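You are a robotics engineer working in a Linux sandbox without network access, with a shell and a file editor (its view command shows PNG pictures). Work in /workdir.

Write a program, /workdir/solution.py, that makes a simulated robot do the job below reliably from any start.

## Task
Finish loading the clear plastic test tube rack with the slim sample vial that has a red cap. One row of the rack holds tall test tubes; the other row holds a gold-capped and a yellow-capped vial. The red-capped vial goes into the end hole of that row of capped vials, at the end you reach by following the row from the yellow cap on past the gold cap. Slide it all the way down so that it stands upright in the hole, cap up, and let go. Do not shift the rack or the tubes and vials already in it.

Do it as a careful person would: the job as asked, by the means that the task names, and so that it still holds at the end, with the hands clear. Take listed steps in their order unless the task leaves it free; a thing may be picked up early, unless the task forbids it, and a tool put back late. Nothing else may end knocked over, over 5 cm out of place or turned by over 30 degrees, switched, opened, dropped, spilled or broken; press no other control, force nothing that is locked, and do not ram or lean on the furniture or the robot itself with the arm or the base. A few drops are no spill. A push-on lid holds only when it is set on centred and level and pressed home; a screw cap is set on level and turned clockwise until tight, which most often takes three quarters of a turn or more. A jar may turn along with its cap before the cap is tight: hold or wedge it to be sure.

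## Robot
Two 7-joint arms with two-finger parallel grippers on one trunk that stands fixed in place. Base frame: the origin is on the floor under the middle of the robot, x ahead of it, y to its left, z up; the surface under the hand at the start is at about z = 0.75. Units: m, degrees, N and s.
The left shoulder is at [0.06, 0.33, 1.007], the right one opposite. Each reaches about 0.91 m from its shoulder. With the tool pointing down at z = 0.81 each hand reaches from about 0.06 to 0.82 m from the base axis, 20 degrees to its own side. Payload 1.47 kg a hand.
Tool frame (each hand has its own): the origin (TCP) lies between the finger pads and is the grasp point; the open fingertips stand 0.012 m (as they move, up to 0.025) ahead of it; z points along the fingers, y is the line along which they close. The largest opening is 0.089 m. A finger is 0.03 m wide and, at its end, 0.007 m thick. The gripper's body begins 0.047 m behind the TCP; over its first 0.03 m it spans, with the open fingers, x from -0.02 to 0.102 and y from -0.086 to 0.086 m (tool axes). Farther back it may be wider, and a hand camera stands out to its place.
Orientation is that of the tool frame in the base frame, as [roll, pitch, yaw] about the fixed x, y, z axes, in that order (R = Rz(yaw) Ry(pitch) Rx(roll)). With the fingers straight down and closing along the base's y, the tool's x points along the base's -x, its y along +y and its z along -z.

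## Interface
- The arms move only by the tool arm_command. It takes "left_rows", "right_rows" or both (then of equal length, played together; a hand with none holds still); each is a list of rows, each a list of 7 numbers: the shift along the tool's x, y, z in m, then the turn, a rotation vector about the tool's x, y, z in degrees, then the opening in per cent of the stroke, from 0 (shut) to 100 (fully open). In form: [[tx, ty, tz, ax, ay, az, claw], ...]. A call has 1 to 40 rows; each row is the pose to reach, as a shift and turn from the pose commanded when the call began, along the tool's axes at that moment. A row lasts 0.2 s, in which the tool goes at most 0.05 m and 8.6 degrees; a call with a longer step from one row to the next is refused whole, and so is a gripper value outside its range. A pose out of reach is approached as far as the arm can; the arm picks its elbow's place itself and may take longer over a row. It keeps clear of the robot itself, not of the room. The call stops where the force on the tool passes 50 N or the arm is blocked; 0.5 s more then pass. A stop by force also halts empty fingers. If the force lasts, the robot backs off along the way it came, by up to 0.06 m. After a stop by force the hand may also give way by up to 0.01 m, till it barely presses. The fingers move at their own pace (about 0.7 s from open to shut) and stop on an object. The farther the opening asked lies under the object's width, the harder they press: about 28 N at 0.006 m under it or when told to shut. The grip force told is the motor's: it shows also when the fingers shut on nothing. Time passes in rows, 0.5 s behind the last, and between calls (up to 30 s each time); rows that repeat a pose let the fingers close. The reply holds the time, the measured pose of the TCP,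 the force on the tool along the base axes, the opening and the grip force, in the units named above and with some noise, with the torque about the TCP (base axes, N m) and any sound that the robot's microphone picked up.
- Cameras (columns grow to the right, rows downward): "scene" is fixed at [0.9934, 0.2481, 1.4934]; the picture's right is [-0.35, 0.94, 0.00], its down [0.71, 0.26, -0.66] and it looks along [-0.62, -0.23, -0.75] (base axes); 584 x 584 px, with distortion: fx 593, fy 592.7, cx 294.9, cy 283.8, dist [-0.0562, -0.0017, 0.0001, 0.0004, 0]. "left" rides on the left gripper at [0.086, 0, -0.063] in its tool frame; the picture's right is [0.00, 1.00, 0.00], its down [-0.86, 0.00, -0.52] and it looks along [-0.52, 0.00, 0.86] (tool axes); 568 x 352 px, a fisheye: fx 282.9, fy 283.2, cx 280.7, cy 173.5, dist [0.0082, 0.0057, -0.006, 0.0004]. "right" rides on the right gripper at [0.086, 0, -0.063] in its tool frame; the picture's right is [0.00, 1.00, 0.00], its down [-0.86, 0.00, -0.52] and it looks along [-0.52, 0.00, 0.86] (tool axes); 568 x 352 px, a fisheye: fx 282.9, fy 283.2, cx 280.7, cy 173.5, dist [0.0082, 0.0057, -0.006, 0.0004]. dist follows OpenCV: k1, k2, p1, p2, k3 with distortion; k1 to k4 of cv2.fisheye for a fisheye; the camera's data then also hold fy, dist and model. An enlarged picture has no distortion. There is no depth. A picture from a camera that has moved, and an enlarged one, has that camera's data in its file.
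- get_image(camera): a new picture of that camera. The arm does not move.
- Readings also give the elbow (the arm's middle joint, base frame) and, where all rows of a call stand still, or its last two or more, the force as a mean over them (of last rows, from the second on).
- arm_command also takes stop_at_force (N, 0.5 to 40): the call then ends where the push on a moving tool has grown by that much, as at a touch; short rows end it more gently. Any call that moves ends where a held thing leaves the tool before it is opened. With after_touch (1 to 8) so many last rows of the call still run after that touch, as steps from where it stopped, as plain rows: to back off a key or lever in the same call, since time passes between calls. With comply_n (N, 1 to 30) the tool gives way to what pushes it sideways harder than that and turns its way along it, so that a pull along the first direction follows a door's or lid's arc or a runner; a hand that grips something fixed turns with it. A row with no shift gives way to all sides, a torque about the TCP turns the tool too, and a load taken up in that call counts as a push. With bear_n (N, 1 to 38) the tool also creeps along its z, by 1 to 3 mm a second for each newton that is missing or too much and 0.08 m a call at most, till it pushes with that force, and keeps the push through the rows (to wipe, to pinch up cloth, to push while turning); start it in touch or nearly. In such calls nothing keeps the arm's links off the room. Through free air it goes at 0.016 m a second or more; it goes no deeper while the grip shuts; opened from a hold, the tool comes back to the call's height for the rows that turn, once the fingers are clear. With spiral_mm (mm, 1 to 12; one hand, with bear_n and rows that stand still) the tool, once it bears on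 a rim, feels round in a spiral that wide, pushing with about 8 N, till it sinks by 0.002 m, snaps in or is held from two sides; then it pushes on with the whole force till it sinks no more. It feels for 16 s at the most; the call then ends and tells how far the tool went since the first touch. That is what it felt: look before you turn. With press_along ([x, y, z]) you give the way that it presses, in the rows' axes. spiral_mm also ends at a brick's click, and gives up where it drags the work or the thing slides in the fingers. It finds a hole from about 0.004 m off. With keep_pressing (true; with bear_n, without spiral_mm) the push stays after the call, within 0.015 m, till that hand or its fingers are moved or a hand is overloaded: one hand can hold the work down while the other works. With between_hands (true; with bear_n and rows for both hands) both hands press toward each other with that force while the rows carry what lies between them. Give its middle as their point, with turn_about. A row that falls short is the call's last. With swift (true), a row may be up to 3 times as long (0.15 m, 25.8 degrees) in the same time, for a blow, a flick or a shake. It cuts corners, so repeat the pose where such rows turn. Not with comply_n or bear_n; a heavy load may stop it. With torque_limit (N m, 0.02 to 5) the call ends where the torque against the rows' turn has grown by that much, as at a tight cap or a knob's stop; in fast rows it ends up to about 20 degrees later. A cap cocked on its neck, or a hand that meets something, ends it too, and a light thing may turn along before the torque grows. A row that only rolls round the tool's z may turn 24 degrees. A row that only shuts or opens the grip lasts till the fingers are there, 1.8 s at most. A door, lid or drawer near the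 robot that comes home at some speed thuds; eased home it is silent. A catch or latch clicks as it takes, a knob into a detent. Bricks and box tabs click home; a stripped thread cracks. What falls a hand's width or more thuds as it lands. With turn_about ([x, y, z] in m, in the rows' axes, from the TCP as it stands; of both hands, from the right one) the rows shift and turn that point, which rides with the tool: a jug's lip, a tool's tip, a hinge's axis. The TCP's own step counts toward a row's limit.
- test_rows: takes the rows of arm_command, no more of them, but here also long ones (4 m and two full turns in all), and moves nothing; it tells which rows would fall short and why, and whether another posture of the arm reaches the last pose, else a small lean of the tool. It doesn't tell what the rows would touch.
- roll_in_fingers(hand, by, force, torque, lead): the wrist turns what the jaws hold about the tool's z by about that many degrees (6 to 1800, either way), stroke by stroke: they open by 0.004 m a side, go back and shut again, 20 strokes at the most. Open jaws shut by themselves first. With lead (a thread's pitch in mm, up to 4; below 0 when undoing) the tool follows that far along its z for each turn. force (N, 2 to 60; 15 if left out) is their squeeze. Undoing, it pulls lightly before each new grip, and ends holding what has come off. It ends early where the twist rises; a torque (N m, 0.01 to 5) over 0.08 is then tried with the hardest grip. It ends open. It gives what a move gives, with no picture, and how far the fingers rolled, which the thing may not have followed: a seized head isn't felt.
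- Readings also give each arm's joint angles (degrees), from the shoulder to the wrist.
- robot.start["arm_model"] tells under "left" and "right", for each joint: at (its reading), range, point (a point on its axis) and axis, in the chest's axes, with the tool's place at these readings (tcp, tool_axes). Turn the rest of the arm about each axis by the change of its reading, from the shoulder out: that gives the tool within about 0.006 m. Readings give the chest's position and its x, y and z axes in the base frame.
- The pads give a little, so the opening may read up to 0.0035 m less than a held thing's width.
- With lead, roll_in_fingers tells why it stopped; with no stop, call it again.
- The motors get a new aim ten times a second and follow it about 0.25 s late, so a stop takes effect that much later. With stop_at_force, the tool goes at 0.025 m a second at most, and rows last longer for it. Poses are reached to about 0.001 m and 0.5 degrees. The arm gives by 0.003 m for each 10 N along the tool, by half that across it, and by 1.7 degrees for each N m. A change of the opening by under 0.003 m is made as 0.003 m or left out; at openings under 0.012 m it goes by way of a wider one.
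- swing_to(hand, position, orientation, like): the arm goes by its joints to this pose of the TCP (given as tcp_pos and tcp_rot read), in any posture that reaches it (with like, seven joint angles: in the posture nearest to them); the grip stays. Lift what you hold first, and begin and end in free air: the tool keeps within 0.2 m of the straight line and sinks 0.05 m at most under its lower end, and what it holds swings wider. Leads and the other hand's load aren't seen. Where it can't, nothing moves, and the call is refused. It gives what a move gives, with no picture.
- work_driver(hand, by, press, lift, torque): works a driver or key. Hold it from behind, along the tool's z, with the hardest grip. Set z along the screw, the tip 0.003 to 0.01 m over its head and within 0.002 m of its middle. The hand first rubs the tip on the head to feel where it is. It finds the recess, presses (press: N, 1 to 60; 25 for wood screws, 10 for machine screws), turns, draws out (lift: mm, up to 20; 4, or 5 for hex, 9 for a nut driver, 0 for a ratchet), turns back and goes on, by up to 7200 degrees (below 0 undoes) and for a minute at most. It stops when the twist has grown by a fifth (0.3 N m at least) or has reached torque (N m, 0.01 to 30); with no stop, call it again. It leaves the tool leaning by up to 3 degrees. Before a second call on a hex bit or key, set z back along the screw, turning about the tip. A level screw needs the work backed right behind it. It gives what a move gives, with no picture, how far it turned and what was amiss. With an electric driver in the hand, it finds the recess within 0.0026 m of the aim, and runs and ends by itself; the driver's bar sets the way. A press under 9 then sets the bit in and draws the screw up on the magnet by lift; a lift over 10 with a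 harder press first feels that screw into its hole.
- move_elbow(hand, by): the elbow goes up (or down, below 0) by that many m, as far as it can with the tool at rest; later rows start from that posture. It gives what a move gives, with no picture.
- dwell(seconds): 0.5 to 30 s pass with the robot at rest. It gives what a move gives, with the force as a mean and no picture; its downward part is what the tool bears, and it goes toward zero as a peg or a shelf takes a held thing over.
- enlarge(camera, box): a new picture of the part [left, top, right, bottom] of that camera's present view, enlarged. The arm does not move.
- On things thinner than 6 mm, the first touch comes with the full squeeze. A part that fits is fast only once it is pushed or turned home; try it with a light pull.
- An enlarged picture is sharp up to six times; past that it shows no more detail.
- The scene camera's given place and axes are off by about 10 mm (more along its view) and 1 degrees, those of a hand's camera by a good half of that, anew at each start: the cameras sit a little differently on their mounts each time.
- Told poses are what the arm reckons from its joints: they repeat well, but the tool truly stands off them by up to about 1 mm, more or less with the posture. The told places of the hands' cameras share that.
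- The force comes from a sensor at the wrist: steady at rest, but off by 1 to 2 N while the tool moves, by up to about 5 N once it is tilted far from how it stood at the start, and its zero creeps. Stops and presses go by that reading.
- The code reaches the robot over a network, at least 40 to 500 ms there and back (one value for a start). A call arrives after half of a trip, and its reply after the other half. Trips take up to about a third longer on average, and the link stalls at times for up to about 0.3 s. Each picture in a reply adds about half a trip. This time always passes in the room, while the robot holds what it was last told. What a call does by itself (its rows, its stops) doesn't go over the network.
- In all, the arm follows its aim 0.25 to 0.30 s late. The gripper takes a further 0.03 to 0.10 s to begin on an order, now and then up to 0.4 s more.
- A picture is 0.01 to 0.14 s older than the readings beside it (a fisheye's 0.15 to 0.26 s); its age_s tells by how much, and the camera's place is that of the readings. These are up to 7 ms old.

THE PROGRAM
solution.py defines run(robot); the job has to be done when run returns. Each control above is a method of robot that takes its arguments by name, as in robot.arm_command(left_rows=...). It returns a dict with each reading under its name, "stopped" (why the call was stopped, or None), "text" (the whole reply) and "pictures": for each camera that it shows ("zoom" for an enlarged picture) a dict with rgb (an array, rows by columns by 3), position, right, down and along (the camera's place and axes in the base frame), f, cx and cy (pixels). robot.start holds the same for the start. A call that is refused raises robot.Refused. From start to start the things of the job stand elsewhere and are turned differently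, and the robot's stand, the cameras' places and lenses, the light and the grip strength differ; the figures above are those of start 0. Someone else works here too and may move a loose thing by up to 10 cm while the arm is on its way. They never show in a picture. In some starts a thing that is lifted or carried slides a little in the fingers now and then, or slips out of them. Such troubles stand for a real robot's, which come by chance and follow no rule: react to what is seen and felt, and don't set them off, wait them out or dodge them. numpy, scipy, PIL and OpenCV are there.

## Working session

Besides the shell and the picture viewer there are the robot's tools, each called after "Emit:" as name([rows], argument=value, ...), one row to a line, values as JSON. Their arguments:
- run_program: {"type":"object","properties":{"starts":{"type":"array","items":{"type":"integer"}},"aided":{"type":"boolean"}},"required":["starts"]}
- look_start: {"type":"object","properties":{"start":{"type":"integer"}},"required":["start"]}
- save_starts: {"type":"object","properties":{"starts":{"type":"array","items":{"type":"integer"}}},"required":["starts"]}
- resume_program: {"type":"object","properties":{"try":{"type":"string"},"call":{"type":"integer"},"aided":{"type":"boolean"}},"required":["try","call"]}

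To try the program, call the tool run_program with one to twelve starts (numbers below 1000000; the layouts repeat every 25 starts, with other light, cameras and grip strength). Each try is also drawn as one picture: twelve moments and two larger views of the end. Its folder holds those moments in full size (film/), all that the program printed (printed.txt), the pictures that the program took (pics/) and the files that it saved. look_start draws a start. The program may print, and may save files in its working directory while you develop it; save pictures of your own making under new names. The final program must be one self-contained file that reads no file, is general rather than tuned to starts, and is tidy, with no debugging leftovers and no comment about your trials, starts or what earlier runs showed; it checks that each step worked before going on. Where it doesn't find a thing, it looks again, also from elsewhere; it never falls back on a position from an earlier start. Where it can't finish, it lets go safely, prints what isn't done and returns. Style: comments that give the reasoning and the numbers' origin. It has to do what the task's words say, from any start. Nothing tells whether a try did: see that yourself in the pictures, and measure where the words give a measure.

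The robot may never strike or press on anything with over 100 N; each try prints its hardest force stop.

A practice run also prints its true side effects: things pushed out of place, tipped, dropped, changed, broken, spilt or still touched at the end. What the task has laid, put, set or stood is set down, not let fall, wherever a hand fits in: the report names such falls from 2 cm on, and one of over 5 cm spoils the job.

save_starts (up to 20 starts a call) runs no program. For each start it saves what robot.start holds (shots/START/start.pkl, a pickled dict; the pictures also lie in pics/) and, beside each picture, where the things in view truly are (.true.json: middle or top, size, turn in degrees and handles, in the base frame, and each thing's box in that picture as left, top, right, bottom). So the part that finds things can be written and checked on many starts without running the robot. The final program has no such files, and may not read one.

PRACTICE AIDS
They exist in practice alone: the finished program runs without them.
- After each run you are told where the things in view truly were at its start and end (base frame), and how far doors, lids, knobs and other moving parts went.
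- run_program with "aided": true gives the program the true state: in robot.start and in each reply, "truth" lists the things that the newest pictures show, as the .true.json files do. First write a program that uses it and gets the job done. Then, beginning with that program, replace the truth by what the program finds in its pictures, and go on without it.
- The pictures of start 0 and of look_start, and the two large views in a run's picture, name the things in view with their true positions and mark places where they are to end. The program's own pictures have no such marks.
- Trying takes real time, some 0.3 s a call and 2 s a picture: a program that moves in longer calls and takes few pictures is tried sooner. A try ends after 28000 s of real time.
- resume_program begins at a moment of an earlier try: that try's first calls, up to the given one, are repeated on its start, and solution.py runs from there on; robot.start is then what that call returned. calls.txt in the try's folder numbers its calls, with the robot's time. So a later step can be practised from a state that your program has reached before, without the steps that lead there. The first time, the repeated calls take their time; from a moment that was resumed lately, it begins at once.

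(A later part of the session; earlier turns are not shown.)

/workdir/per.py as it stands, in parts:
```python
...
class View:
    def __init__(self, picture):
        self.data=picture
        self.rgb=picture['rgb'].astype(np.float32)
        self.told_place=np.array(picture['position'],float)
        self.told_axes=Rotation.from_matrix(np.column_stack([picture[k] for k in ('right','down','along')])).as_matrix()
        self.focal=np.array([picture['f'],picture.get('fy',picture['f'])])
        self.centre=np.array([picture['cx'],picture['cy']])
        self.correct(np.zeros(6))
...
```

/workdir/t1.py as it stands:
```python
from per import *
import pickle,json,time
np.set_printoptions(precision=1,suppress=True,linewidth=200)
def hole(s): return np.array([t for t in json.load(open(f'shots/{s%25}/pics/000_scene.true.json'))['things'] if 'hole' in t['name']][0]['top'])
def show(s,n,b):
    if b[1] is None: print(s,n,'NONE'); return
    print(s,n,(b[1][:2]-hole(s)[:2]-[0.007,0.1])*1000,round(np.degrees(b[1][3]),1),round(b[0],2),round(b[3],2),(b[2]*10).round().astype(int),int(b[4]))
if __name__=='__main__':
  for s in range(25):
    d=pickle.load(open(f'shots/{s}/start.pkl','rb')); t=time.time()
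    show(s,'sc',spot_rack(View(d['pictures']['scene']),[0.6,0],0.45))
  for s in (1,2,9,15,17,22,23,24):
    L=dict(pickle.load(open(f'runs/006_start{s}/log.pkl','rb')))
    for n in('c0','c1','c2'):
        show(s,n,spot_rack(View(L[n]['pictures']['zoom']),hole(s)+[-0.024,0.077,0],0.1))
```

```bash
cd /workdir && cat > see.py <<'EOF'
from dataclasses import dataclass, replace
from functools import cached_property

import cv2
import numpy as np
from scipy import ndimage
from scipy.optimize import least_squares
from scipy.spatial.transform import Rotation

TABLE_Z = 0.75
COLUMNS = 6
PITCH = 0.025
ROW_GAP = 0.029
FLOOR = 0.007
RIM = (0.1565, 0.0071, 0.0012)
HOLE_RINGS = ((0.0653, 0.00885, 0.0009), (0.0363, 0.00885, 0.0009), (0.0062, 0.00475, 0.0009))
YELLOW_Z = 0.092
GOLD_Z = 0.080
CAP_HALF = np.array([0.007, 0.007, 0.010])
CAP_BEVEL = 0.001
CAP_Z = 0.081
UP = np.array([0.0, 0.0, 1.0])

def turn(vector):
    return Rotation.from_rotvec(vector).as_matrix()

def turn_of(matrix):
    return Rotation.from_matrix(matrix).as_rotvec()

def unit(v):
    return v / np.linalg.norm(v, axis=-1, keepdims=True)

def circle(count):
    angle = np.arange(count) * 2 * np.pi / count
    return np.stack([np.cos(angle), np.sin(angle), 0 * angle], -1)

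def sample(image, pixels):
    return ndimage.map_coordinates(image, [pixels[..., 1], pixels[..., 0]], order=1)

def mounted(picture, mount):
    axes = turn(turn_of(np.column_stack([picture[k] for k in ("right", "down", "along")])))
    return picture["position"] + axes @ mount[:3], axes @ turn(mount[3:])

class View:
    def __init__(self, picture, mount=np.zeros(6)):
        self.picture = picture
        self.rgb = picture["rgb"].astype(np.float32)
        self.place, self.axes = mounted(picture, mount)
        self.focal = np.array([picture["f"], picture.get("fy", picture["f"])])
        self.centre = np.array([picture["cx"], picture["cy"]])

    def bend(self, radius):
        k = self.picture.get("dist")
        if k is None:
            return radius
        if self.picture.get("model") == "fisheye":
            angle = np.arctan(radius)
            return angle * np.polyval([*k[::-1], 1], angle**2)
        return radius * np.polyval([k[4], k[1], k[0], 1], np.minimum(radius**2, 2))

    def project(self, points):
        local = (points - self.place) @ self.axes
        flat = local[..., :2] / np.maximum(local[..., 2:], 1e-6)
        radius = np.linalg.norm(flat, axis=-1, keepdims=True) + 1e-9
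        return self.centre + self.focal * flat * self.bend(radius) / radius

    def rays(self, pixels):
        flat = (pixels - self.centre) / self.focal
        bent = np.linalg.norm(flat, axis=-1, keepdims=True) + 1e-9
        table = np.tan(np.linspace(0, 1.4, 2000))
        flat = flat * np.interp(bent, self.bend(table), table) / bent
        return unit(np.concatenate([flat, np.ones_like(bent)], -1)) @ self.axes.T

    def reach(self, ray, z):
        return self.place + ray * (z - self.place[2]) / ray[2]

    def scale(self, points):
        return self.focal[0] / np.maximum((points - self.place) @ self.axes[:, 2], 1e-3)

    def plan(self, middle, half, cell):
        steps = np.arange(-half, half, cell)
        grid = middle + np.stack([*np.meshgrid(steps, steps), np.zeros((len(steps),) * 2)], -1)
        pixels = self.project(grid).astype(np.float32)
        return cv2.remap(self.rgb, pixels[..., 0], pixels[..., 1], cv2.INTER_LINEAR), grid

    @cached_property
    def slopes(self):
        white = np.log(self.rgb.min(-1) + 20)
        return [ndimage.gaussian_filter(white, 0.8, order=o) for o in ((0, 1), (1, 0))]

    @cached_property
    def redness(self):
        rgb = cv2.GaussianBlur(self.rgb, (0, 0), 0.7)
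        return (rgb[..., 0] - rgb[..., 1:].max(-1)) / (rgb[..., 0] + 15)


@dataclass
class Rack:
    origin: np.ndarray
    axes: np.ndarray
    tubes: tuple = ()
    empty: tuple = ()
    target: int = 0

    def world(self, local):
        return self.origin + np.asarray(local) @ self.axes.T

    def moved(self, change):
        pivot = self.world([np.mean(self.tubes) * PITCH, ROW_GAP, RIM[0]])
        spin = turn(change[3:])
        return replace(self, origin=pivot + change[:3] + spin @ (self.origin - pivot), axes=spin @ self.axes)

    def rims(self):
        return np.array([(column * PITCH, ROW_GAP, *RIM) for column in self.tubes])

    @property
    def seat(self):
        return self.world([self.target * PITCH, 0, FLOOR])

def hole_rings(holes):
    return np.array([(column * PITCH, row * ROW_GAP, *ring) for column, row in holes for ring in HOLE_RINGS])

def yellow_spots(view, middle, half):
    image, grid = view.plan(np.array([*middle[:2], TABLE_Z + YELLOW_Z]), half, 0.001)
    red, green, blue = np.moveaxis(image, -1, 0)
    mask = (green > 0.72 * red) & (green < 1.15 * red) & (blue < 0.4 * green) & (green > 50)
    mask = cv2.morphologyEx(mask.astype(np.uint8), cv2.MORPH_CLOSE, np.ones((3, 3)))
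    count, labels, stats, _ = cv2.connectedComponentsWithStats(mask)
    return [grid[labels == i].mean(0) for i in range(1, count) if 80 < stats[i, cv2.CC_STAT_AREA] < 1200]

def rim_map(view, middle, cell):
    image, grid = view.plan(middle, COLUMNS * PITCH, cell)
    white = cv2.GaussianBlur(np.log(image.min(-1) + 20), (0, 0), 0.8)

    def shifted(layer, by):
        matrix = np.float32([[1, 0, -by[0] / cell], [0, 1, -by[1] / cell]])
        return cv2.warpAffine(layer, matrix, layer.shape[::-1], borderMode=cv2.BORDER_REPLICATE)

    score = 0
    for way in circle(24):
        brighter = sum(np.clip((white - shifted(white, side * way)) / 0.15, -1, 1) for side in (-0.0015, 0.0015))
        score += shifted(brighter, RIM[1] * way) / 48
    return cv2.dilate(score, np.ones((3, 3))), grid[0, 0]

def spot_rack(view, middle, half):
    cell = 0.0005
    along = circle(240)
    across = np.cross(UP, along)
    columns = np.arange(1 - COLUMNS, COLUMNS)
    steps = np.linspace(-0.005, 0.005, 11)
    shifts = np.stack([*np.meshgrid(steps, steps), np.zeros((11, 11))], -1).reshape(-1, 3)
    tubes = shifts[:, None, None] + ROW_GAP * across[:, None] + columns[:, None] * PITCH * along[:, None]
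    best, rack = 0.5, None
    for seen in yellow_spots(view, middle, half):
        for table in TABLE_Z + (view.place[2] - TABLE_Z - RIM[0]) * np.linspace(-0.075, 0.075, 7):
            origin = view.reach(seen - view.place, table + YELLOW_Z) - YELLOW_Z * UP
            score, corner = rim_map(view, origin + RIM[0] * UP, cell)
            scores = sample(score, (origin + tubes - corner) / cell)
            total = np.sort(scores)[..., 1 - COLUMNS:].mean(-1)
            i, j = np.unravel_index(total.argmax(), total.shape)
            if total[i, j] > best:
                best = total[i, j]
                found = columns[scores[i, j] > 0.6 * best]
                rack = Rack(origin + shifts[i], np.column_stack([along[j], across[j], UP]), tuple(found))
    return rack

def ring_bars(view, rack, rings, offsets):
    local = rings[:, None, :3] + rings[:, None, 3:4] * circle(36)
    pixels = view.project(rack.world(local))
    normal = unit((np.roll(pixels, -1, 1) - np.roll(pixels, 1, 1))[..., ::-1] * [1, -1] + 1e-9)
    step = normal * view.scale(rack.world(local))[..., None]

    def slope(side):
        at = pixels[:, :, None] + step[:, :, None] * (offsets + side * rings[:, 4, None, None] / 2)[..., None]
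        return sum(sample(view.slopes[k], at) * normal[..., k, None] for k in (0, 1))

    return local, pixels, step, np.sqrt(np.maximum(slope(-1), 0) * np.maximum(-slope(1), 0))

def ring_evidence(view, rack, rings):
    bars = ring_bars(view, rack, rings, np.linspace(-0.0002, 0.0002, 3))[3].max(-1)
    return (bars / (bars + 0.01)).mean(-1)

def fit_rings(view, rack, rings, reaches):
    change = np.zeros(6)
    doubt = np.array([0.01] * 3 + [np.radians(1)] * 3)
    for reach in reaches:
        offsets = np.linspace(-reach, reach, 41)
        local, pixels, step, bars = ring_bars(view, rack.moved(change), rings, offsets)
        peak = (bars * np.exp(-0.5 * (offsets / reach) ** 2)).argmax(-1)
        seen = (peak > 0) & (peak < len(offsets) - 1) & (bars.max(-1) > 0.008)
        local, step = local[seen], step[seen]
        pixels = pixels[seen] + step * offsets[peak[seen], None]
        gauge = step / (step**2).sum(-1, keepdims=True)

        def misses(x):
            off = ((view.project(rack.moved(x).world(local)) - pixels) * gauge).sum(-1)
            return np.r_[off / (reach / 5), x / doubt]

        change = least_squares(misses, change, loss="cauchy", x_scale=doubt).x
    return rack.moved(change)

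def fit_rack(view, rack, holes):
    rack = fit_rings(view, rack, rack.rims(), (0.003, 0.0015, 0.0007))
    rings = hole_rings(holes)
    leans = [rack.moved(np.r_[0, 0, 0, angle * rack.axes[:, 0]]) for angle in np.radians(np.linspace(-3, 3, 41))]
    rack = max(leans, key=lambda guess: ring_evidence(view, guess, rings).sum())
    return fit_rings(view, rack, np.vstack([rack.rims(), rings]), (0.001, 0.0007, 0.0005))

def calibrate(sightings):
    def misses(x):
        mount, origin, axes = x[:6], x[6:9], turn(x[9] * UP)
        out = [mount[:3] / 0.006, mount[3:] / np.radians(0.7), [(origin[2] - TABLE_Z) / 0.001]]
        for view, seen in sightings:
            place, looks = mounted(view.picture, mount)
            back = axes @ seen.axes.T
            out += [(origin + back @ (view.place - seen.origin) - place) / 0.0005,
                    turn_of(back @ view.axes @ looks.T) / np.radians(0.1)]
        return np.concatenate(out)

    last = sightings[-1][1]
    fit = least_squares(misses, np.r_[np.zeros(6), last.origin, turn_of(last.axes)[2]], x_scale=0.001)
    return fit.x[:6], replace(last, origin=fit.x[6:9], axes=turn(fit.x[9] * UP)), fit.fun

CORNERS = np.array([(x, y, z) for x in (-1, 1) for y in (-1, 1) for z in (-1, 1)])

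def red_blobs(view):
    count, labels, stats, middles = cv2.connectedComponentsWithStats((view.redness > 0.6).astype(np.uint8))
    found = []
    for i in range(1, count):
        ray = view.rays(middles[i])
        if ray[2] > -0.2:
            continue
        place = view.reach(ray, TABLE_Z + CAP_Z)
        area = stats[i, cv2.CC_STAT_AREA] / (view.focal[0] / np.linalg.norm(place - view.place)) ** 2
        if 40e-6 < area < 900e-6:
            mask = labels == i
            found.append((np.percentile(view.redness[mask], 70), np.median(view.rgb[mask][:, 0]), area * 1e6, place, mask))
    return sorted(found, key=lambda f: -f[0])

def outline_planes(view, mask):
    rays = view.rays(cv2.convexHull(cv2.findNonZero(mask.astype(np.uint8)))[:, 0].astype(float))
    sight = unit(rays.mean(0))
    side = unit(np.cross(view.axes[:, 1], sight))
    ways = circle(72) @ np.array([side, np.cross(sight, side), sight])
    extent = (rays @ ways.T / (rays @ sight)[:, None]).max(0) + 0.2 / view.focal[0]
    return unit(ways - extent[:, None] * sight)

def cap_gaps(view, normals, middle, axes, half=None, bevel=None):
    half = CAP_HALF if half is None else half; bevel = CAP_BEVEL if bevel is None else bevel
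    corners = middle + (CORNERS * (half - bevel)) @ axes.T - view.place
    return (corners @ normals.T).max(0) + bevel

def fit_cap(view, mask, guess):
    normals = outline_planes(view, mask)
    fits = [least_squares(lambda x: cap_gaps(view, normals, x[:3], turn(x[3] * UP)) / 0.0001, np.r_[guess, yaw], loss="soft_l1", x_scale=[0.001] * 3 + [0.1]) for yaw in np.radians([0, 30, 60])]
    fit = min(fits, key=lambda f: f.cost)
    return fit.x[:3], np.degrees(fit.x[3]) % 90, np.sqrt(np.mean(fit.fun**2)) * 0.1
EOF
cat > t5.py <<'EOF'
from see import *
from t1 import hole
import pickle,time
np.set_printoptions(precision=2,suppress=True,linewidth=200)
M={}
for s in (1,2,9,15,17,22,23,24):
    L=dict(pickle.load(open(f'runs/006_start{s}/log.pkl','rb')))
    S=[]; t=time.time()
    for n in('c0','c1'):
        v=View(L[n]['pictures']['zoom']); r=spot_rack(v,hole(s)+[-0.024,0.077,0],0.1)
        cols=range(max(r.tubes)-5,min(r.tubes)+6)
        holes=[(c,w) for c in cols for w in (0,1) if not (w and c in r.tubes) and (c,w)!=(0,0)]
        r=fit_rack(v,r,holes); S.append((v,r))
        ev=ring_evidence(v,r,hole_rings(holes)).reshape(-1,3).mean(1)
        col=np.array([np.median([sample(v.rgb[...,k],v.project(r.world([c*PITCH,0,GOLD_Z]+0.003*circle(12)))) for k in range(3)],1) for c in cols])
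        print(s,n,np.array(r.tubes),ring_evidence(v,r,r.rims()).min().round(2),' '.join(f'{h[0]},{h[1]}:{e:.2f}' for h,e in zip(holes,ev)),(col[:,1]-col[:,2])/col[:,1])
    m,r,f=calibrate(S); r.target=-4; M[s]=(m,r)
    print('  mount',m[:3]*1000,np.degrees(m[3:]),'seat err',(r.seat-hole(s))*1000,round(np.degrees(turn_of(r.axes)[2]),2),'res',np.abs(f[7:]).max().round(2),round(time.time()-t,1))
    for n in('v0_0','v1z','v2z'):
        v=View(list(L[n]['pictures'].values())[0],m); b=red_blobs(v)
        t=[t for t in L[n]['truth'] if 'red-capped' in t['name']][0]
        c,yaw,rms=fit_cap(v,b[0][4],b[0][3])
        print('     ',n,len(b),(c-[*t['centre'][:2],0.831])*1000,round((yaw-t['yaw']+45)%90-45,1),round(rms,3))
pickle.dump(M,open('M.pkl','wb'))
EOF
python3 t5.py
```

```text
1 c0 [-3 -2 -1  0  1] 0.82 -4,0:0.81 -4,1:0.85 -3,0:0.82 -2,0:0.53 -1,0:0.40 1,0:0.20 2,0:0.07 2,1:0.20 [ 0.02  0.03  0.27  0.06  0.77 -0.01 -0.01]
1 c1 [-3 -2 -1  0  1] 0.69 -4,0:0.70 -4,1:0.60 -3,0:0.82 -2,0:0.50 -1,0:0.65 1,0:0.34 2,0:0.07 2,1:0.16 [ 0.01  0.01  0.26  0.01  0.83 -0.02 -0.01]
  mount [-3.78 -7.58  4.21] [-0.3  -0.12  0.02] seat err [0.59 0.58 0.22] 86.1 res 0.72 4.6
      v0_0 1 [ -2.18  -2.23 -40.53] 1.6 0.215
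      v1z 1 [ 0.25 -0.79 -7.65] 0.1 0.081
      v2z 1 [ 0.24 -0.34 -4.63] 0.1 0.093
2 c0 [-3 -2 -1  0  1] 0.79 -4,0:0.80 -4,1:0.87 -3,0:0.81 -2,0:0.51 -1,0:0.44 1,0:0.27 2,0:0.10 2,1:0.19 [0.07 0.09 0.32 0.1  0.81 0.05 0.04]
2 c1 [-3 -2 -1  0  1] 0.67 -4,0:0.69 -4,1:0.87 -3,0:0.82 -2,0:0.51 -1,0:0.66 1,0:0.33 2,0:0.08 2,1:0.16 [0.04 0.07 0.31 0.07 0.86 0.04 0.04]
  mount [ 7.5  -2.21  0.73] [ 0.32  0.57 -0.14] seat err [ 0.12 -0.79  0.05] 86.33 res 0.98 4.8
      v0_0 4 [ -2.98  -2.54 -37.61] -1.0 0.282
      v1z 1 [-0.93 -2.11 -6.82] 0.1 0.073
      v2z 1 [-0.53 -2.13 -4.84] 0.2 0.077
9 c0 [-3 -2 -1  0  1] 0.89 -4,0:0.86 -4,1:0.85 -3,0:0.87 -2,0:0.55 -1,0:0.45 1,0:0.25 2,0:0.12 2,1:0.28 [0.07 0.08 0.31 0.11 0.82 0.05 0.05]
9 c1 [-3 -2 -1  0  1] 0.84 -4,0:0.80 -4,1:0.71 -3,0:0.83 -2,0:0.42 -1,0:0.79 1,0:0.53 2,0:0.08 2,1:0.19 [0.05 0.06 0.31 0.07 0.9  0.05 0.05]
  mount [-4.39 -1.56  3.46] [-0.28  0.39 -0.35] seat err [0.51 2.56 0.12] 86.17 res 0.56 4.4
      v0_0 4 [ -1.02   1.23 -37.8 ] -1.2 0.282
      v1z 1 [-0.21  1.81 -8.45] -0.6 0.078
      v2z 1 [ 0.    2.06 -5.65] -0.4 0.085
15 c0 [-3 -2 -1  0  1] 0.8 -4,0:0.77 -4,1:0.83 -3,0:0.77 -2,0:0.44 -1,0:0.34 1,0:0.18 2,0:0.06 2,1:0.16 [0.03 0.05 0.28 0.06 0.75 0.01 0.  ]
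15 c1 [-3 -2 -1  0  1] 0.5 -4,0:0.61 -4,1:0.66 -3,0:0.69 -2,0:0.41 -1,0:0.56 1,0:0.25 2,0:0.04 2,1:0.11 [0.01 0.02 0.27 0.03 0.81 0.01 0.01]
  mount [-4.58  2.78  4.53] [0.05 0.29 0.16] seat err [-1.53 -0.55  0.1 ] 85.78 res 0.35 3.9
      v0_0 1 [ -2.44  -0.77 -41.81] -1.6 0.285
      v1z 1 [-1.83 -0.68 -8.07] -0.3 0.075
      v2z 1 [-1.9  -0.43 -5.29] -0.3 0.074
17 c0 [-3 -2 -1  0  1] 0.79 -4,0:0.77 -4,1:0.79 -3,0:0.75 -2,0:0.53 -1,0:0.37 1,0:0.19 2,0:0.11 2,1:0.25 [ 0.04  0.03  0.29  0.05  0.74  0.   -0.01]
17 c1 [-3 -2 -1  0] 0.91 -5,0:0.09 -5,1:0.08 -4,0:0.63 -4,1:0.70 -3,0:0.72 -2,0:0.48 -1,0:0.59 1,0:0.25 1,1:0.33 2,0:0.07 2,1:0.18 [ 0.04  0.02  0.02  0.27  0.02  0.82 -0.01 -0.  ]
  mount [-1.09 -1.9   5.82] [-0.19 -0.2  -0.67] seat err [-1.51  0.49  0.2 ] 86.0 res 0.49 2.7
      v0_0 1 [ -3.93  -0.07 -44.93] 0.7 0.115
      v1z 1 [-2.14  0.59 -7.77] 0.1 0.08
      v2z 1 [-2.68  0.59 -6.01] 0.2 0.086
22 c0 [-3 -2 -1  0  1] 0.87 -4,0:0.82 -4,1:0.84 -3,0:0.83 -2,0:0.57 -1,0:0.34 1,0:0.25 2,0:0.06 2,1:0.20 [0.02 0.03 0.27 0.04 0.76 0.01 0.  ]
22 c1 [-3 -2 -1  0  1] 0.85 -4,0:0.74 -4,1:0.82 -3,0:0.76 -2,0:0.50 -1,0:0.69 1,0:0.35 2,0:0.05 2,1:0.14 [0.01 0.01 0.25 0.02 0.79 0.01 0.  ]
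  mount [0.22 4.33 4.1 ] [ 0.41  0.31 -0.31] seat err [-1.54  1.54  0.07] 86.22 res 0.6 2.5
      v0_0 1 [ -3.51  -0.09 -46.6 ] 2.7 0.276
      v1z 1 [-1.61  0.39 -8.29] 0.1 0.069
      v2z 1 [-1.92  0.49 -5.48] 0.3 0.079
23 c0 [-3 -2 -1  0  1] 0.86 -4,0:0.87 -4,1:0.87 -3,0:0.84 -2,0:0.61 -1,0:0.43 1,0:0.28 2,0:0.17 2,1:0.18 [0.05 0.07 0.29 0.09 0.78 0.04 0.03]
23 c1 [-3 -2 -1  0  1] 0.86 -4,0:0.80 -4,1:0.72 -3,0:0.80 -2,0:0.48 -1,0:0.74 1,0:0.46 2,0:0.13 2,1:0.23 [0.05 0.05 0.28 0.05 0.85 0.03 0.04]
  mount [-2.32  1.31 15.9 ] [-0.36 -0.16  0.54] seat err [-2.4   0.53  0.46] 85.95 res 0.55 4.4
      v0_0 3 [ -4.66   0.35 -39.45] 0.5 0.258
      v1z 1 [-3.05 -0.31 -7.57] 0.2 0.073
      v2z 1 [-2.97  0.03 -5.48] 0.2 0.087
24 c0 [-3 -2 -1  0  1] 0.81 -4,0:0.74 -4,1:0.73 -3,0:0.76 -2,0:0.46 -1,0:0.35 1,0:0.14 2,0:0.11 2,1:0.20 [-0.05 -0.04  0.21 -0.04  0.76 -0.07 -0.08]
24 c1 [-3 -2 -1  0  1] 0.74 -4,0:0.71 -4,1:0.72 -3,0:0.73 -2,0:0.41 -1,0:0.62 1,0:0.30 2,0:0.09 2,1:0.12 [-0.07 -0.06  0.22 -0.06  0.84 -0.07 -0.08]
  mount [ 2.16 -0.89  0.49] [-0.15  0.17 -0.05] seat err [0.17 0.58 0.03] 86.37 res 0.69 4.3
      v0_0 1 [ -5.31   0.08 -82.57] -0.6 0.323
      v1z 1 [ -0.49  -0.46 -10.27] 1.0 0.08
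      v2z 1 [-0.16 -0.07 -6.03] 0.8 0.094
```

```bash
cd /workdir && cat > t6.py <<'EOF'
from see import *
import pickle,time
np.set_printoptions(precision=2,suppress=True,linewidth=200)
M=pickle.load(open('M.pkl','rb'))
def edge_mask(v,mask):
    # halfway level in the linear red excess
    ex=v.rgb[...,0]-1.7*v.rgb[...,1:].max(-1)
    ex=cv2.GaussianBlur(ex,(0,0),0.7)
    k=np.ones((13,13),np.uint8); m=mask.astype(np.uint8)
    hi=cv2.dilate(ex,np.ones((7,7))); lo=cv2.erode(ex,np.ones((7,7)))
    near=cv2.dilate(m,np.ones((7,7)))>0
    return mask|(near&(ex>(hi+lo)/2)&(hi-lo>20))
for mode in (0,1):
  D=[]
  for s in M:
    L=dict(pickle.load(open(f'runs/006_start{s}/log.pkl','rb')))
    for n in('v1z','v2z'):
        v=View(list(L[n]['pictures'].values())[0],M[s][0]); b=red_blobs(v)
        mk=edge_mask(v,b[0][4]) if mode else b[0][4]
        c,yaw,rms=fit_cap(v,mk,b[0][3]); D.append((v,outline_planes(v,mk),c,yaw))
  def res(x):
    h=np.array([x[0],x[0],x[1]]); out=[]
    for i,(v,N,c,yaw) in enumerate(D):
        p=x[4+4*i:8+4*i]
        out.append((cap_gaps(v,N,np.r_[p[:2],0.841+p[3]-x[1]],turn(p[2]*UP),h,x[2])+x[3]/v.scale(c))/0.0001); out.append([p[3]/0.0001])
    return np.concatenate(out)
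  o=least_squares(res,np.r_[0.007,0.01,0.001,0,np.concatenate([np.r_[d[2][:2],np.radians(d[3]),0] for d in D])],x_scale='jac')
  print(o.x[:3]*1000,o.x[3],np.sqrt(np.mean(o.fun**2))*0.1,o.x[7::4]*1000)
  print(o.fun.reshape(len(D),-1)[:,:72].mean(0)*0.1)
EOF
python3 t6.py
python3 - <<'EOF'
import pickle,numpy as np,cv2
rows=[]
for s in (1,9,15,23,24):
    L=dict(pickle.load(open(f'/workdir/runs/006_start{s}/log.pkl','rb')))
    r=[]
    for n in ('v3z','v5z','v6z'):
        im=L[n]['pictures']['zoom']['rgb']
        r.append(im[140:490,130:490,::-1])
    rows.append(np.vstack(r))
cv2.imwrite('/workdir/pics/a.png',np.hstack(rows))
EOF
```

```text
[ 6.79 10.98  1.57] -0.06243059688070303 0.045763657761094645 [ 0.04  0.19  0.23  0.21 -0.04 -0.03  0.04  0.11  0.05 -0.22  0.02  0.07 -0.01 -0.22 -0.31 -0.13]
[-0.01  0.   -0.01 -0.02 -0.02 -0.03 -0.03 -0.03 -0.02 -0.01 -0.   -0.01  0.    0.01  0.02  0.02  0.02  0.03  0.04  0.04  0.03  0.02  0.01  0.01  0.   -0.    0.   -0.   -0.02 -0.02 -0.02 -0.03 -0.02
 -0.02 -0.01 -0.01 -0.02 -0.02 -0.02 -0.    0.01  0.01  0.01  0.01  0.01  0.04  0.02  0.01  0.    0.   -0.   -0.    0.    0.   -0.   -0.   -0.01 -0.01 -0.01 -0.01 -0.01 -0.    0.01  0.03  0.02  0.01
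  0.01  0.01  0.   -0.   -0.01 -0.01]
[ 6.7  10.91  1.45] 1.3117425465778318 0.02842199323394475 [-0.06  0.11  0.09  0.11 -0.09 -0.03  0.05  0.11  0.01 -0.24  0.01  0.09 -0.03 -0.2  -0.06  0.15]
[-0.    0.   -0.01 -0.01 -0.01 -0.01 -0.01 -0.01 -0.01 -0.   -0.   -0.   -0.    0.01  0.01  0.01  0.01  0.02  0.01  0.02  0.01  0.01  0.    0.   -0.   -0.    0.    0.01 -0.01 -0.01 -0.01 -0.01 -0.01
 -0.01 -0.01  0.   -0.01 -0.   -0.    0.    0.    0.   -0.   -0.01  0.    0.03  0.01  0.    0.    0.01 -0.   -0.   -0.01 -0.   -0.    0.   -0.01 -0.01 -0.    0.    0.    0.    0.    0.02  0.    0.01
  0.    0.   -0.   -0.01 -0.01  0.  ]
```

View /workdir/pics/a.png

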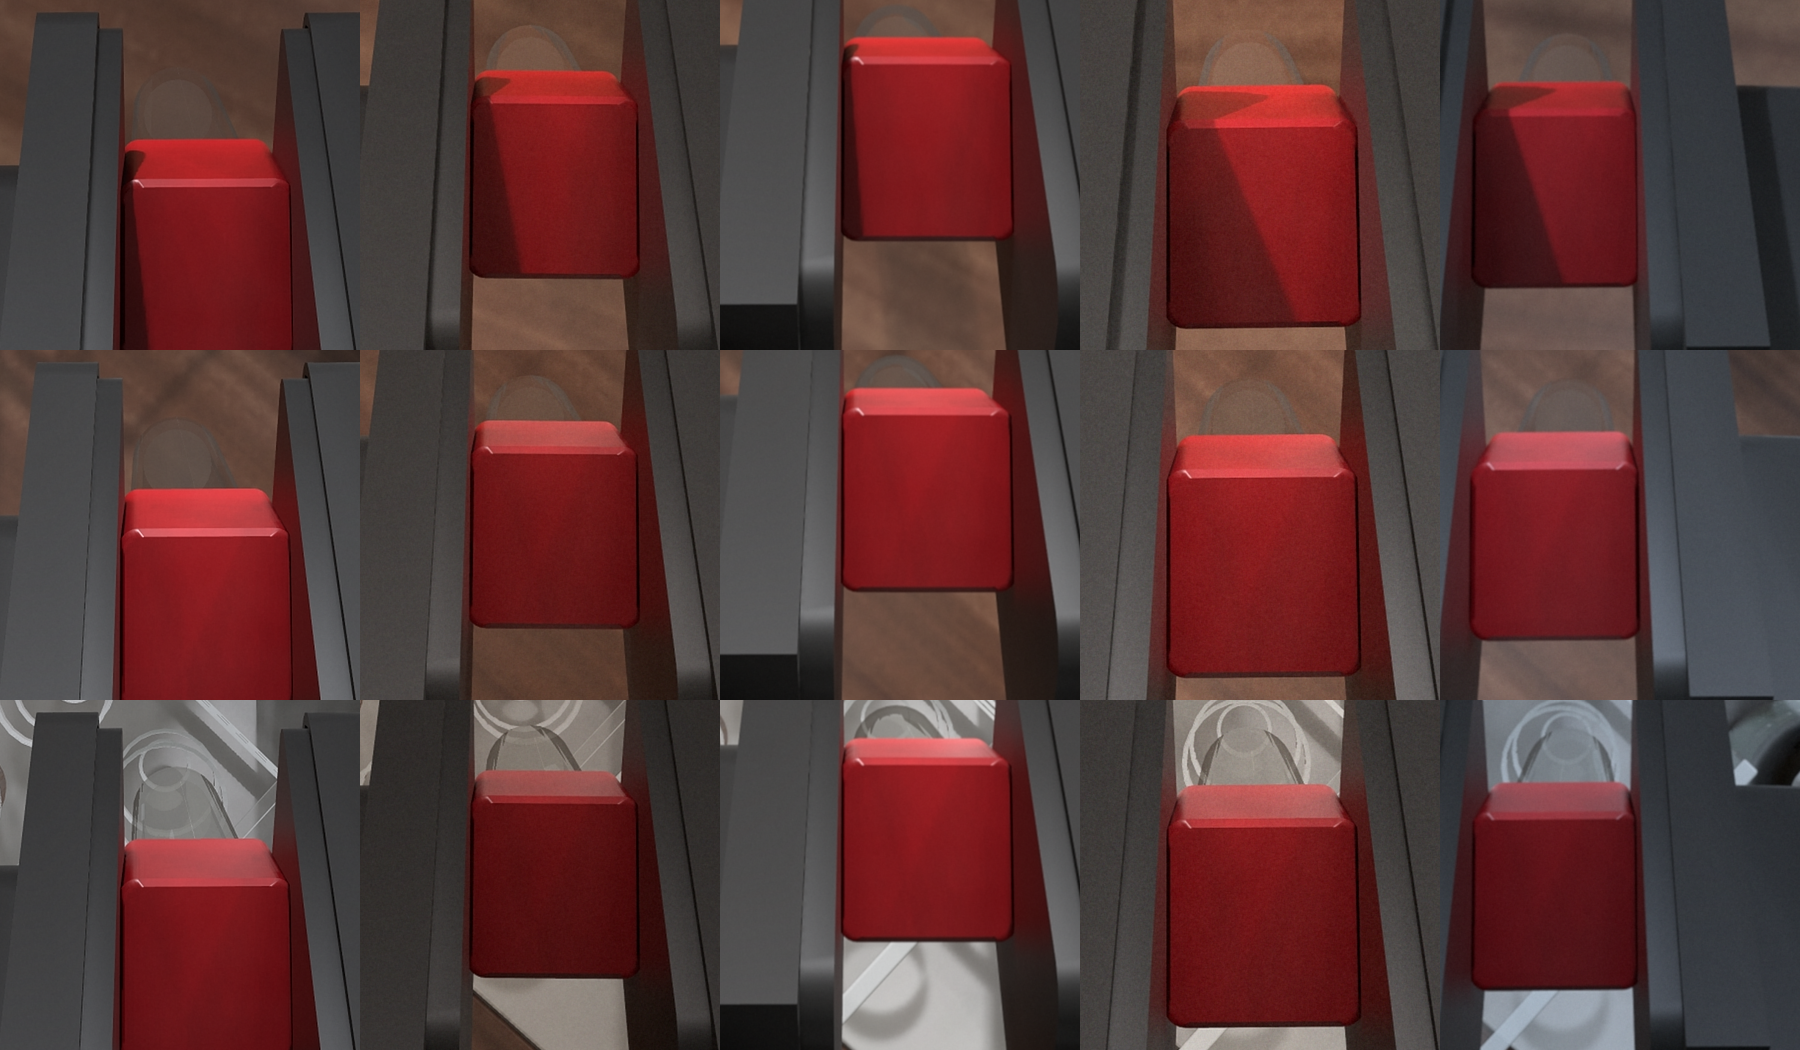

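```bash
cd /workdir && python3 - <<'EOF'
s=open('see.py').read()
s=s.replace("CAP_HALF = np.array([0.007, 0.007, 0.010])\nCAP_BEVEL = 0.001\nCAP_Z = 0.081","CAP_HALF = np.array([0.00675, 0.00675, 0.0109])\nCAP_BEVEL = 0.0015\nCAP_Z = 0.080")
i=s.index("CORNERS =")
s=s[:i]+'''CORNERS = np.array([(x, y, z) for x in (-1, 1) for y in (-1, 1) for z in (-1, 1)]) * (CAP_HALF - CAP_BEVEL)

def read_layout(sightings):
    tubes = sorted({column for _, rack in sightings for column in rack.tubes})
    columns = np.arange(max(tubes) + 1 - COLUMNS, min(tubes) + COLUMNS)
    holes = [(column, row) for column in columns for row in (0, 1)]
    evidence = np.mean([ring_evidence(view, rack, hole_rings(holes)).reshape(len(holes), -1).mean(1) for view, rack in sightings], 0)
    empty = [hole for hole, seen in zip(holes, evidence) if seen > 0.4 and not (hole[1] and hole[0] in tubes)]

    def warmth(column):
        top = [column * PITCH, 0, GOLD_Z] + 0.003 * circle(12)
        green, blue = np.median([[sample(view.rgb[..., k], view.project(rack.world(top))) for k in (1, 2)] for view, rack in sightings], (0, 2))
        return 1 - blue / (green + 1)

    tint = {column: warmth(column) for column in columns if column}
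    gold = max(tint, key=tint.get)
    if tint[gold] < np.median(list(tint.values())) + 0.12:
        return None
    target = gold
    while (target + np.sign(gold), 0) in empty:
        target += np.sign(gold)
    if target == gold:
        return None
    return dict(tubes=tuple(tubes), empty=tuple(hole for hole in empty if hole not in ((0, 0), (gold, 0))), target=target)

def red_spots(view, z):
    count, labels, stats, middles = cv2.connectedComponentsWithStats((view.redness > 0.6).astype(np.uint8))
    found = []
    for i in range(1, count):
        ray = view.rays(middles[i])
        if ray[2] > -0.2:
            continue
        place = view.reach(ray, z)
        area = stats[i, cv2.CC_STAT_AREA] * (np.linalg.norm(place - view.place) / view.focal[0]) ** 2
        if 40e-6 < area < 900e-6:
            mask = labels == i
            redness = np.percentile(view.redness[mask], 70)
            if redness > 0.63 and np.percentile(view.rgb[mask][:, 0], 70) > 80:
                found.append((redness, place, mask))
    return [spot[1:] for spot in sorted(found, key=lambda spot: -spot[0])]

def outline_planes(view, mask):
    _, parts = cv2.connectedComponents((view.crimson > 0.42).astype(np.uint8))
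    mask = parts == np.bincount(parts[mask]).argmax()
    rays = view.rays(cv2.convexHull(cv2.findNonZero(mask.astype(np.uint8)))[:, 0].astype(float))
    sight = unit(rays.mean(0))
    side = unit(np.cross(view.axes[:, 1], sight))
    ways = circle(72) @ np.array([side, np.cross(sight, side), sight])
    extent = (rays @ ways.T / (rays @ sight)[:, None]).max(0)
    return unit(ways - extent[:, None] * sight)

def fit_cap(view, mask, guess):
    normals = outline_planes(view, mask)

    def gaps(x):
        corners = x[:3] + CORNERS @ turn(x[3] * UP).T - view.place
        return ((corners @ normals.T).max(0) + CAP_BEVEL) / 0.0001

    fits = [least_squares(gaps, np.r_[guess, yaw], loss="soft_l1", x_scale=[0.001] * 3 + [0.1]) for yaw in np.radians([0, 30, 60])]
    fit = min(fits, key=lambda f: f.cost)
    return fit.x[:3], np.degrees(fit.x[3]) % 90, np.sqrt(np.mean(fit.fun**2)) * 0.0001

def cap_marks(view, top, axes):
    """axes: forward, left, up"""
    cell = 0.00005
    ahead, aside = np.arange(-0.022, 0.026, cell), np.arange(-0.011, 0.011, cell)
    pixels = view.project(top + ahead[:, None, None] * axes[:, 0] + aside[:, None] * axes[:, 1])
    crimson = sample(view.crimson, pixels[:, abs(aside) < 0.0025]).mean(1)
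    runs, count = ndimage.label(ndimage.binary_closing(crimson > 0.33, np.ones(25)))
    if not count:
        return None
    run = np.flatnonzero(runs == 1 + np.bincount(runs)[1:].argmax())
    if len(run) * cell < 0.009:
        return None
    slope = ndimage.gaussian_filter1d(crimson, 1.5, order=1)

    def peak(values, places, middle, reach):
        near = np.flatnonzero(abs(places - middle) < reach)
        i = near[values[near].argmax()]
        window = slice(max(i - 3, 0), i + 4)
        return np.average(places[window], weights=np.maximum(values[window] - values[i] / 2, 1e-9))

    back, front = peak(slope, ahead, ahead[run[0]], 0.0005), peak(-slope, ahead, ahead[run[-1]], 0.0005)
    red = np.log(sample(view.rgb[..., 0], pixels[(ahead > back + 0.002) & (ahead < back + 0.009)]).mean(0) + 10)
    groove = ndimage.gaussian_filter1d(red, 3, order=2)
    return np.array([back, front, peak(groove, aside, -0.0065, 0.0035), peak(groove, aside, 0.0065, 0.0035)])
'''
s=s.replace('''        return (rgb[..., 0] - rgb[..., 1:].max(-1)) / (rgb[..., 0] + 15)
''','''        return (rgb[..., 0] - rgb[..., 1:].max(-1)) / (rgb[..., 0] + 15)

    @cached_property
    def crimson(self):
        rgb = cv2.GaussianBlur(self.rgb, (0, 0), 0.7)
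        return rgb @ np.float32([1, -2, 1]) / (rgb[..., 0] + 15)
''')
open('see.py','w').write(s)
EOF
cat > t7.py <<'EOF'
from see import *
import pickle,time,json
np.set_printoptions(precision=2,suppress=True,linewidth=200)
M=pickle.load(open('M.pkl','rb'))
rows=[]
for s in M:
    L=dict(pickle.load(open(f'runs/006_start{s}/log.pkl','rb')))
    for n in('v1z','v2z'):
        v=View(list(L[n]['pictures'].values())[0],M[s][0]); b=red_spots(v,0.83)
        t=[t for t in L[n]['truth'] if 'red-capped' in t['name']][0]
        c,yaw,rms=fit_cap(v,b[0][1],b[0][0])
        print(s,n,len(b),(c-[*t['centre'][:2],0.830])*1000,round((yaw-t['yaw']+45)%90-45,1),round(rms*1000,3))
    # in camera frame
    p,r=L['v2z']['pose']; f=unit(np.cross(r[:,1],UP)); f*=np.sign(f@r[:,2]); A=np.column_stack([f,np.cross(UP,f),UP])
    top=v.axes.T@(c+UP*0.0109-v.place); Ac=v.axes.T@A
    r=[]
    for n in('v2z','v3z','v4z','v5z','v6z','v8z'):
        if n not in L: continue
        v=View(L[n]['pictures']['zoom'],M[s][0]); m=cap_marks(v,v.place+v.axes@top,v.axes@Ac)
        print('     ',n,m*1000,round((m[3]-m[2])*1000,2))
        r.append(cv2.resize(cv2.applyColorMap(np.clip(v.crimson*255,0,255).astype(np.uint8),cv2.COLORMAP_TURBO)[100:500,100:500],(200,200)))
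    rows.append(np.vstack(r))
cv2.imwrite('pics/a.png',np.hstack(rows))
bad=0
for s in range(25):
    d=pickle.load(open(f'shots/{s}/start.pkl','rb'))
    t=[t for c in ('scene','right','left') for t in json.load(open(f'shots/{s}/pics/000_{c}.true.json'))['things'] if 'red-capped' in t['name']][0]
    print(s,[(c[0],[int(np.linalg.norm(p[:2]-t['centre'][:2])*1000) for p,_ in red_spots(View(d['pictures'][c]),0.83)]) for c in ('scene','right','left')],end='; ')
EOF
python3 t7.py
```

```text
1 v1z 1 [1.5  0.04 2.13] 0.0 0.015
1 v2z 1 [1.36 0.33 1.59] 0.1 0.021
      v2z [-6.37  9.89 -6.33  6.9 ] 13.23
      v3z [-6.12 10.1  -7.41  5.26] 12.67
      v4z [-6.09 10.12 -7.42  5.25] 12.67
      v5z [-6.07 10.14 -7.38  5.33] 12.71
      v6z [-6.05 10.11 -7.37  5.35] 12.72
      v8z [-6.07 10.11 -7.36  5.35] 12.71
2 v1z 1 [ 0.22 -1.53  3.01] 0.1 0.022
2 v2z 1 [ 0.51 -1.61  1.68] 0.2 0.018
      v2z [-6.42  9.07 -7.    6.35] 13.35
      v3z [-6.17  9.08 -5.9   6.55] 12.46
      v4z [-6.25  9.08 -6.14  6.69] 12.82
      v5z [-6.43  9.08 -5.97  6.57] 12.54
      v6z [-6.64  9.05 -5.99  6.56] 12.55
      v8z [-6.64  9.05 -6.    6.57] 12.57
9 v1z 1 [0.81 2.41 1.74] -0.4 0.019
9 v2z 1 [0.93 2.62 0.99] -0.4 0.021
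      v2z [-6.43  8.83 -6.34  6.44] 12.78
      v3z [-6.32  8.9  -6.47  6.18] 12.65
      v4z [-6.32  8.88 -6.46  6.18] 12.64
      v5z [-6.05  8.9  -6.46  6.19] 12.65
      v6z [-6.28  8.89 -6.47  6.19] 12.65
      v8z [-6.28  8.9  -6.47  6.19] 12.65
15 v1z 1 [-1.11  0.03  2.35] -0.3 0.018
15 v2z 1 [-1.17  0.24  1.59] -0.4 0.014
      v2z [-6.47  8.28 -6.34  6.39] 12.73
      v3z [-6.11  8.4  -6.52  6.08] 12.6
      v4z [-6.07  8.4  -6.51  6.08] 12.6
      v5z [-6.31  8.36 -6.52  6.12] 12.64
      v6z [-6.28  8.31 -6.53  6.12] 12.65
      v8z [-6.28  8.3  -6.52  6.12] 12.64
17 v1z 1 [-1.27  1.39  2.12] 0.2 0.016
17 v2z 1 [-1.85  1.28  0.34] 0.3 0.024
      v2z [-6.43  9.05 -6.91  6.38] 13.29
      v3z [-5.84  9.61 -7.43  5.27] 12.69
      v4z [-5.58  9.62 -7.44  5.27] 12.71
      v5z [-5.78  9.67 -7.53  5.27] 12.8
      v6z [-5.74  9.63 -7.52  5.27] 12.79
      v8z [-5.75  9.64 -7.52  5.27] 12.79
22 v1z 1 [-0.87  0.93  2.37] 0.2 0.018
22 v2z 1 [-1.19  1.01  1.52] 0.2 0.02
      v2z [-6.49  8.07 -6.9   6.35] 13.25
      v3z [-6.38  8.11 -6.49  6.12] 12.62
      v4z [-6.07  8.1  -6.49  6.12] 12.62
      v5z [-6.09  8.09 -6.52  6.15] 12.67
      v6z [-6.35  8.09 -6.52  6.15] 12.67
      v8z [-6.35  8.08 -6.51  6.15] 12.66
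23 v1z 1 [-1.91 -0.19  1.67] 0.0 0.022
23 v2z 1 [-1.91  0.12  0.37] 0.1 0.018
      v2z [-6.4   9.05 -6.34  6.87] 13.21
      v3z [-6.35  9.1  -6.42  6.17] 12.6
      v4z [-6.35  9.11 -6.51  6.27] 12.78
      v5z [-6.04  9.16 -6.43  6.17] 12.6
      v6z [-6.28  9.14 -6.42  6.18] 12.6
      v8z [-6.28  9.14 -6.43  6.17] 12.6
24 v1z 1 [ 0.89 -0.51  1.54] 0.6 0.021
24 v2z 1 [ 1.1  -0.14  1.46] 0.7 0.021
      v2z [-6.42  8.96 -6.49  6.88] 13.37
      v3z [-6.26  9.02 -7.2   5.37] 12.57
      v4z [-6.27  9.02 -7.2   5.38] 12.58
      v5z [-6.38  9.03 -7.28  5.57] 12.85
      v6z [-6.38  8.98 -7.16  5.42] 12.58
      v8z [-6.38  8.98 -7.15  5.42] 12.58
0 [('s', [35]), ('r', [4]), ('l', [11])]; 1 [('s', [5]), ('r', [7]), ('l', [5])]; 2 [('s', [9]), ('r', [13]), ('l', [9])]; 3 [('s', [16]), ('r', [4]), ('l', [2])]; 4 [('s', [22]), ('r', [3]), ('l', [4])]; 5 [('s', [39]), ('r', [11]), ('l', [1])]; 6 [('s', [16]), ('r', [15]), ('l', [9])]; 7 [('s', [4]), ('r', [4]), ('l', [10])]; 8 [('s', [39]), ('r', [3]), ('l', [2])]; 9 [('s', [25]), ('r', [2]), ('l', [9])]; 10 [('s', [24]), ('r', [9]), ('l', [0])]; 11 [('s', [9]), ('r', [6]), ('l', [6])]; 12 [('s', [30]), ('r', [3]), ('l', [11])]; 13 [('s', [24]), ('r', [5]), ('l', [5])]; 14 [('s', [25]), ('r', [5]), ('l', [6])]; 15 [('s', [23]), ('r', [6]), ('l', [3])]; 16 [('s', [9]), ('r', [9]), ('l', [4])]; 17 [('s', [11]), ('r', [5]), ('l', [8])]; 18 [('s', [19]), ('r', [7]), ('l', [3])]; 19 [('s', [17]), ('r', [3]), ('l', [7])]; 20 [('s', [8]), ('r', [6]), ('l', [8])]; 21 [('s', [12]), ('r', [13]), ('l', [0])]; 22 [('s', [10]), ('r', [4]), ('l', [5])]; 23 [('s', [7]), ('r', [13]), ('l', [10])]; 24 [('s', [17]), ('r', [9]), ('l', [3])]; 
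```

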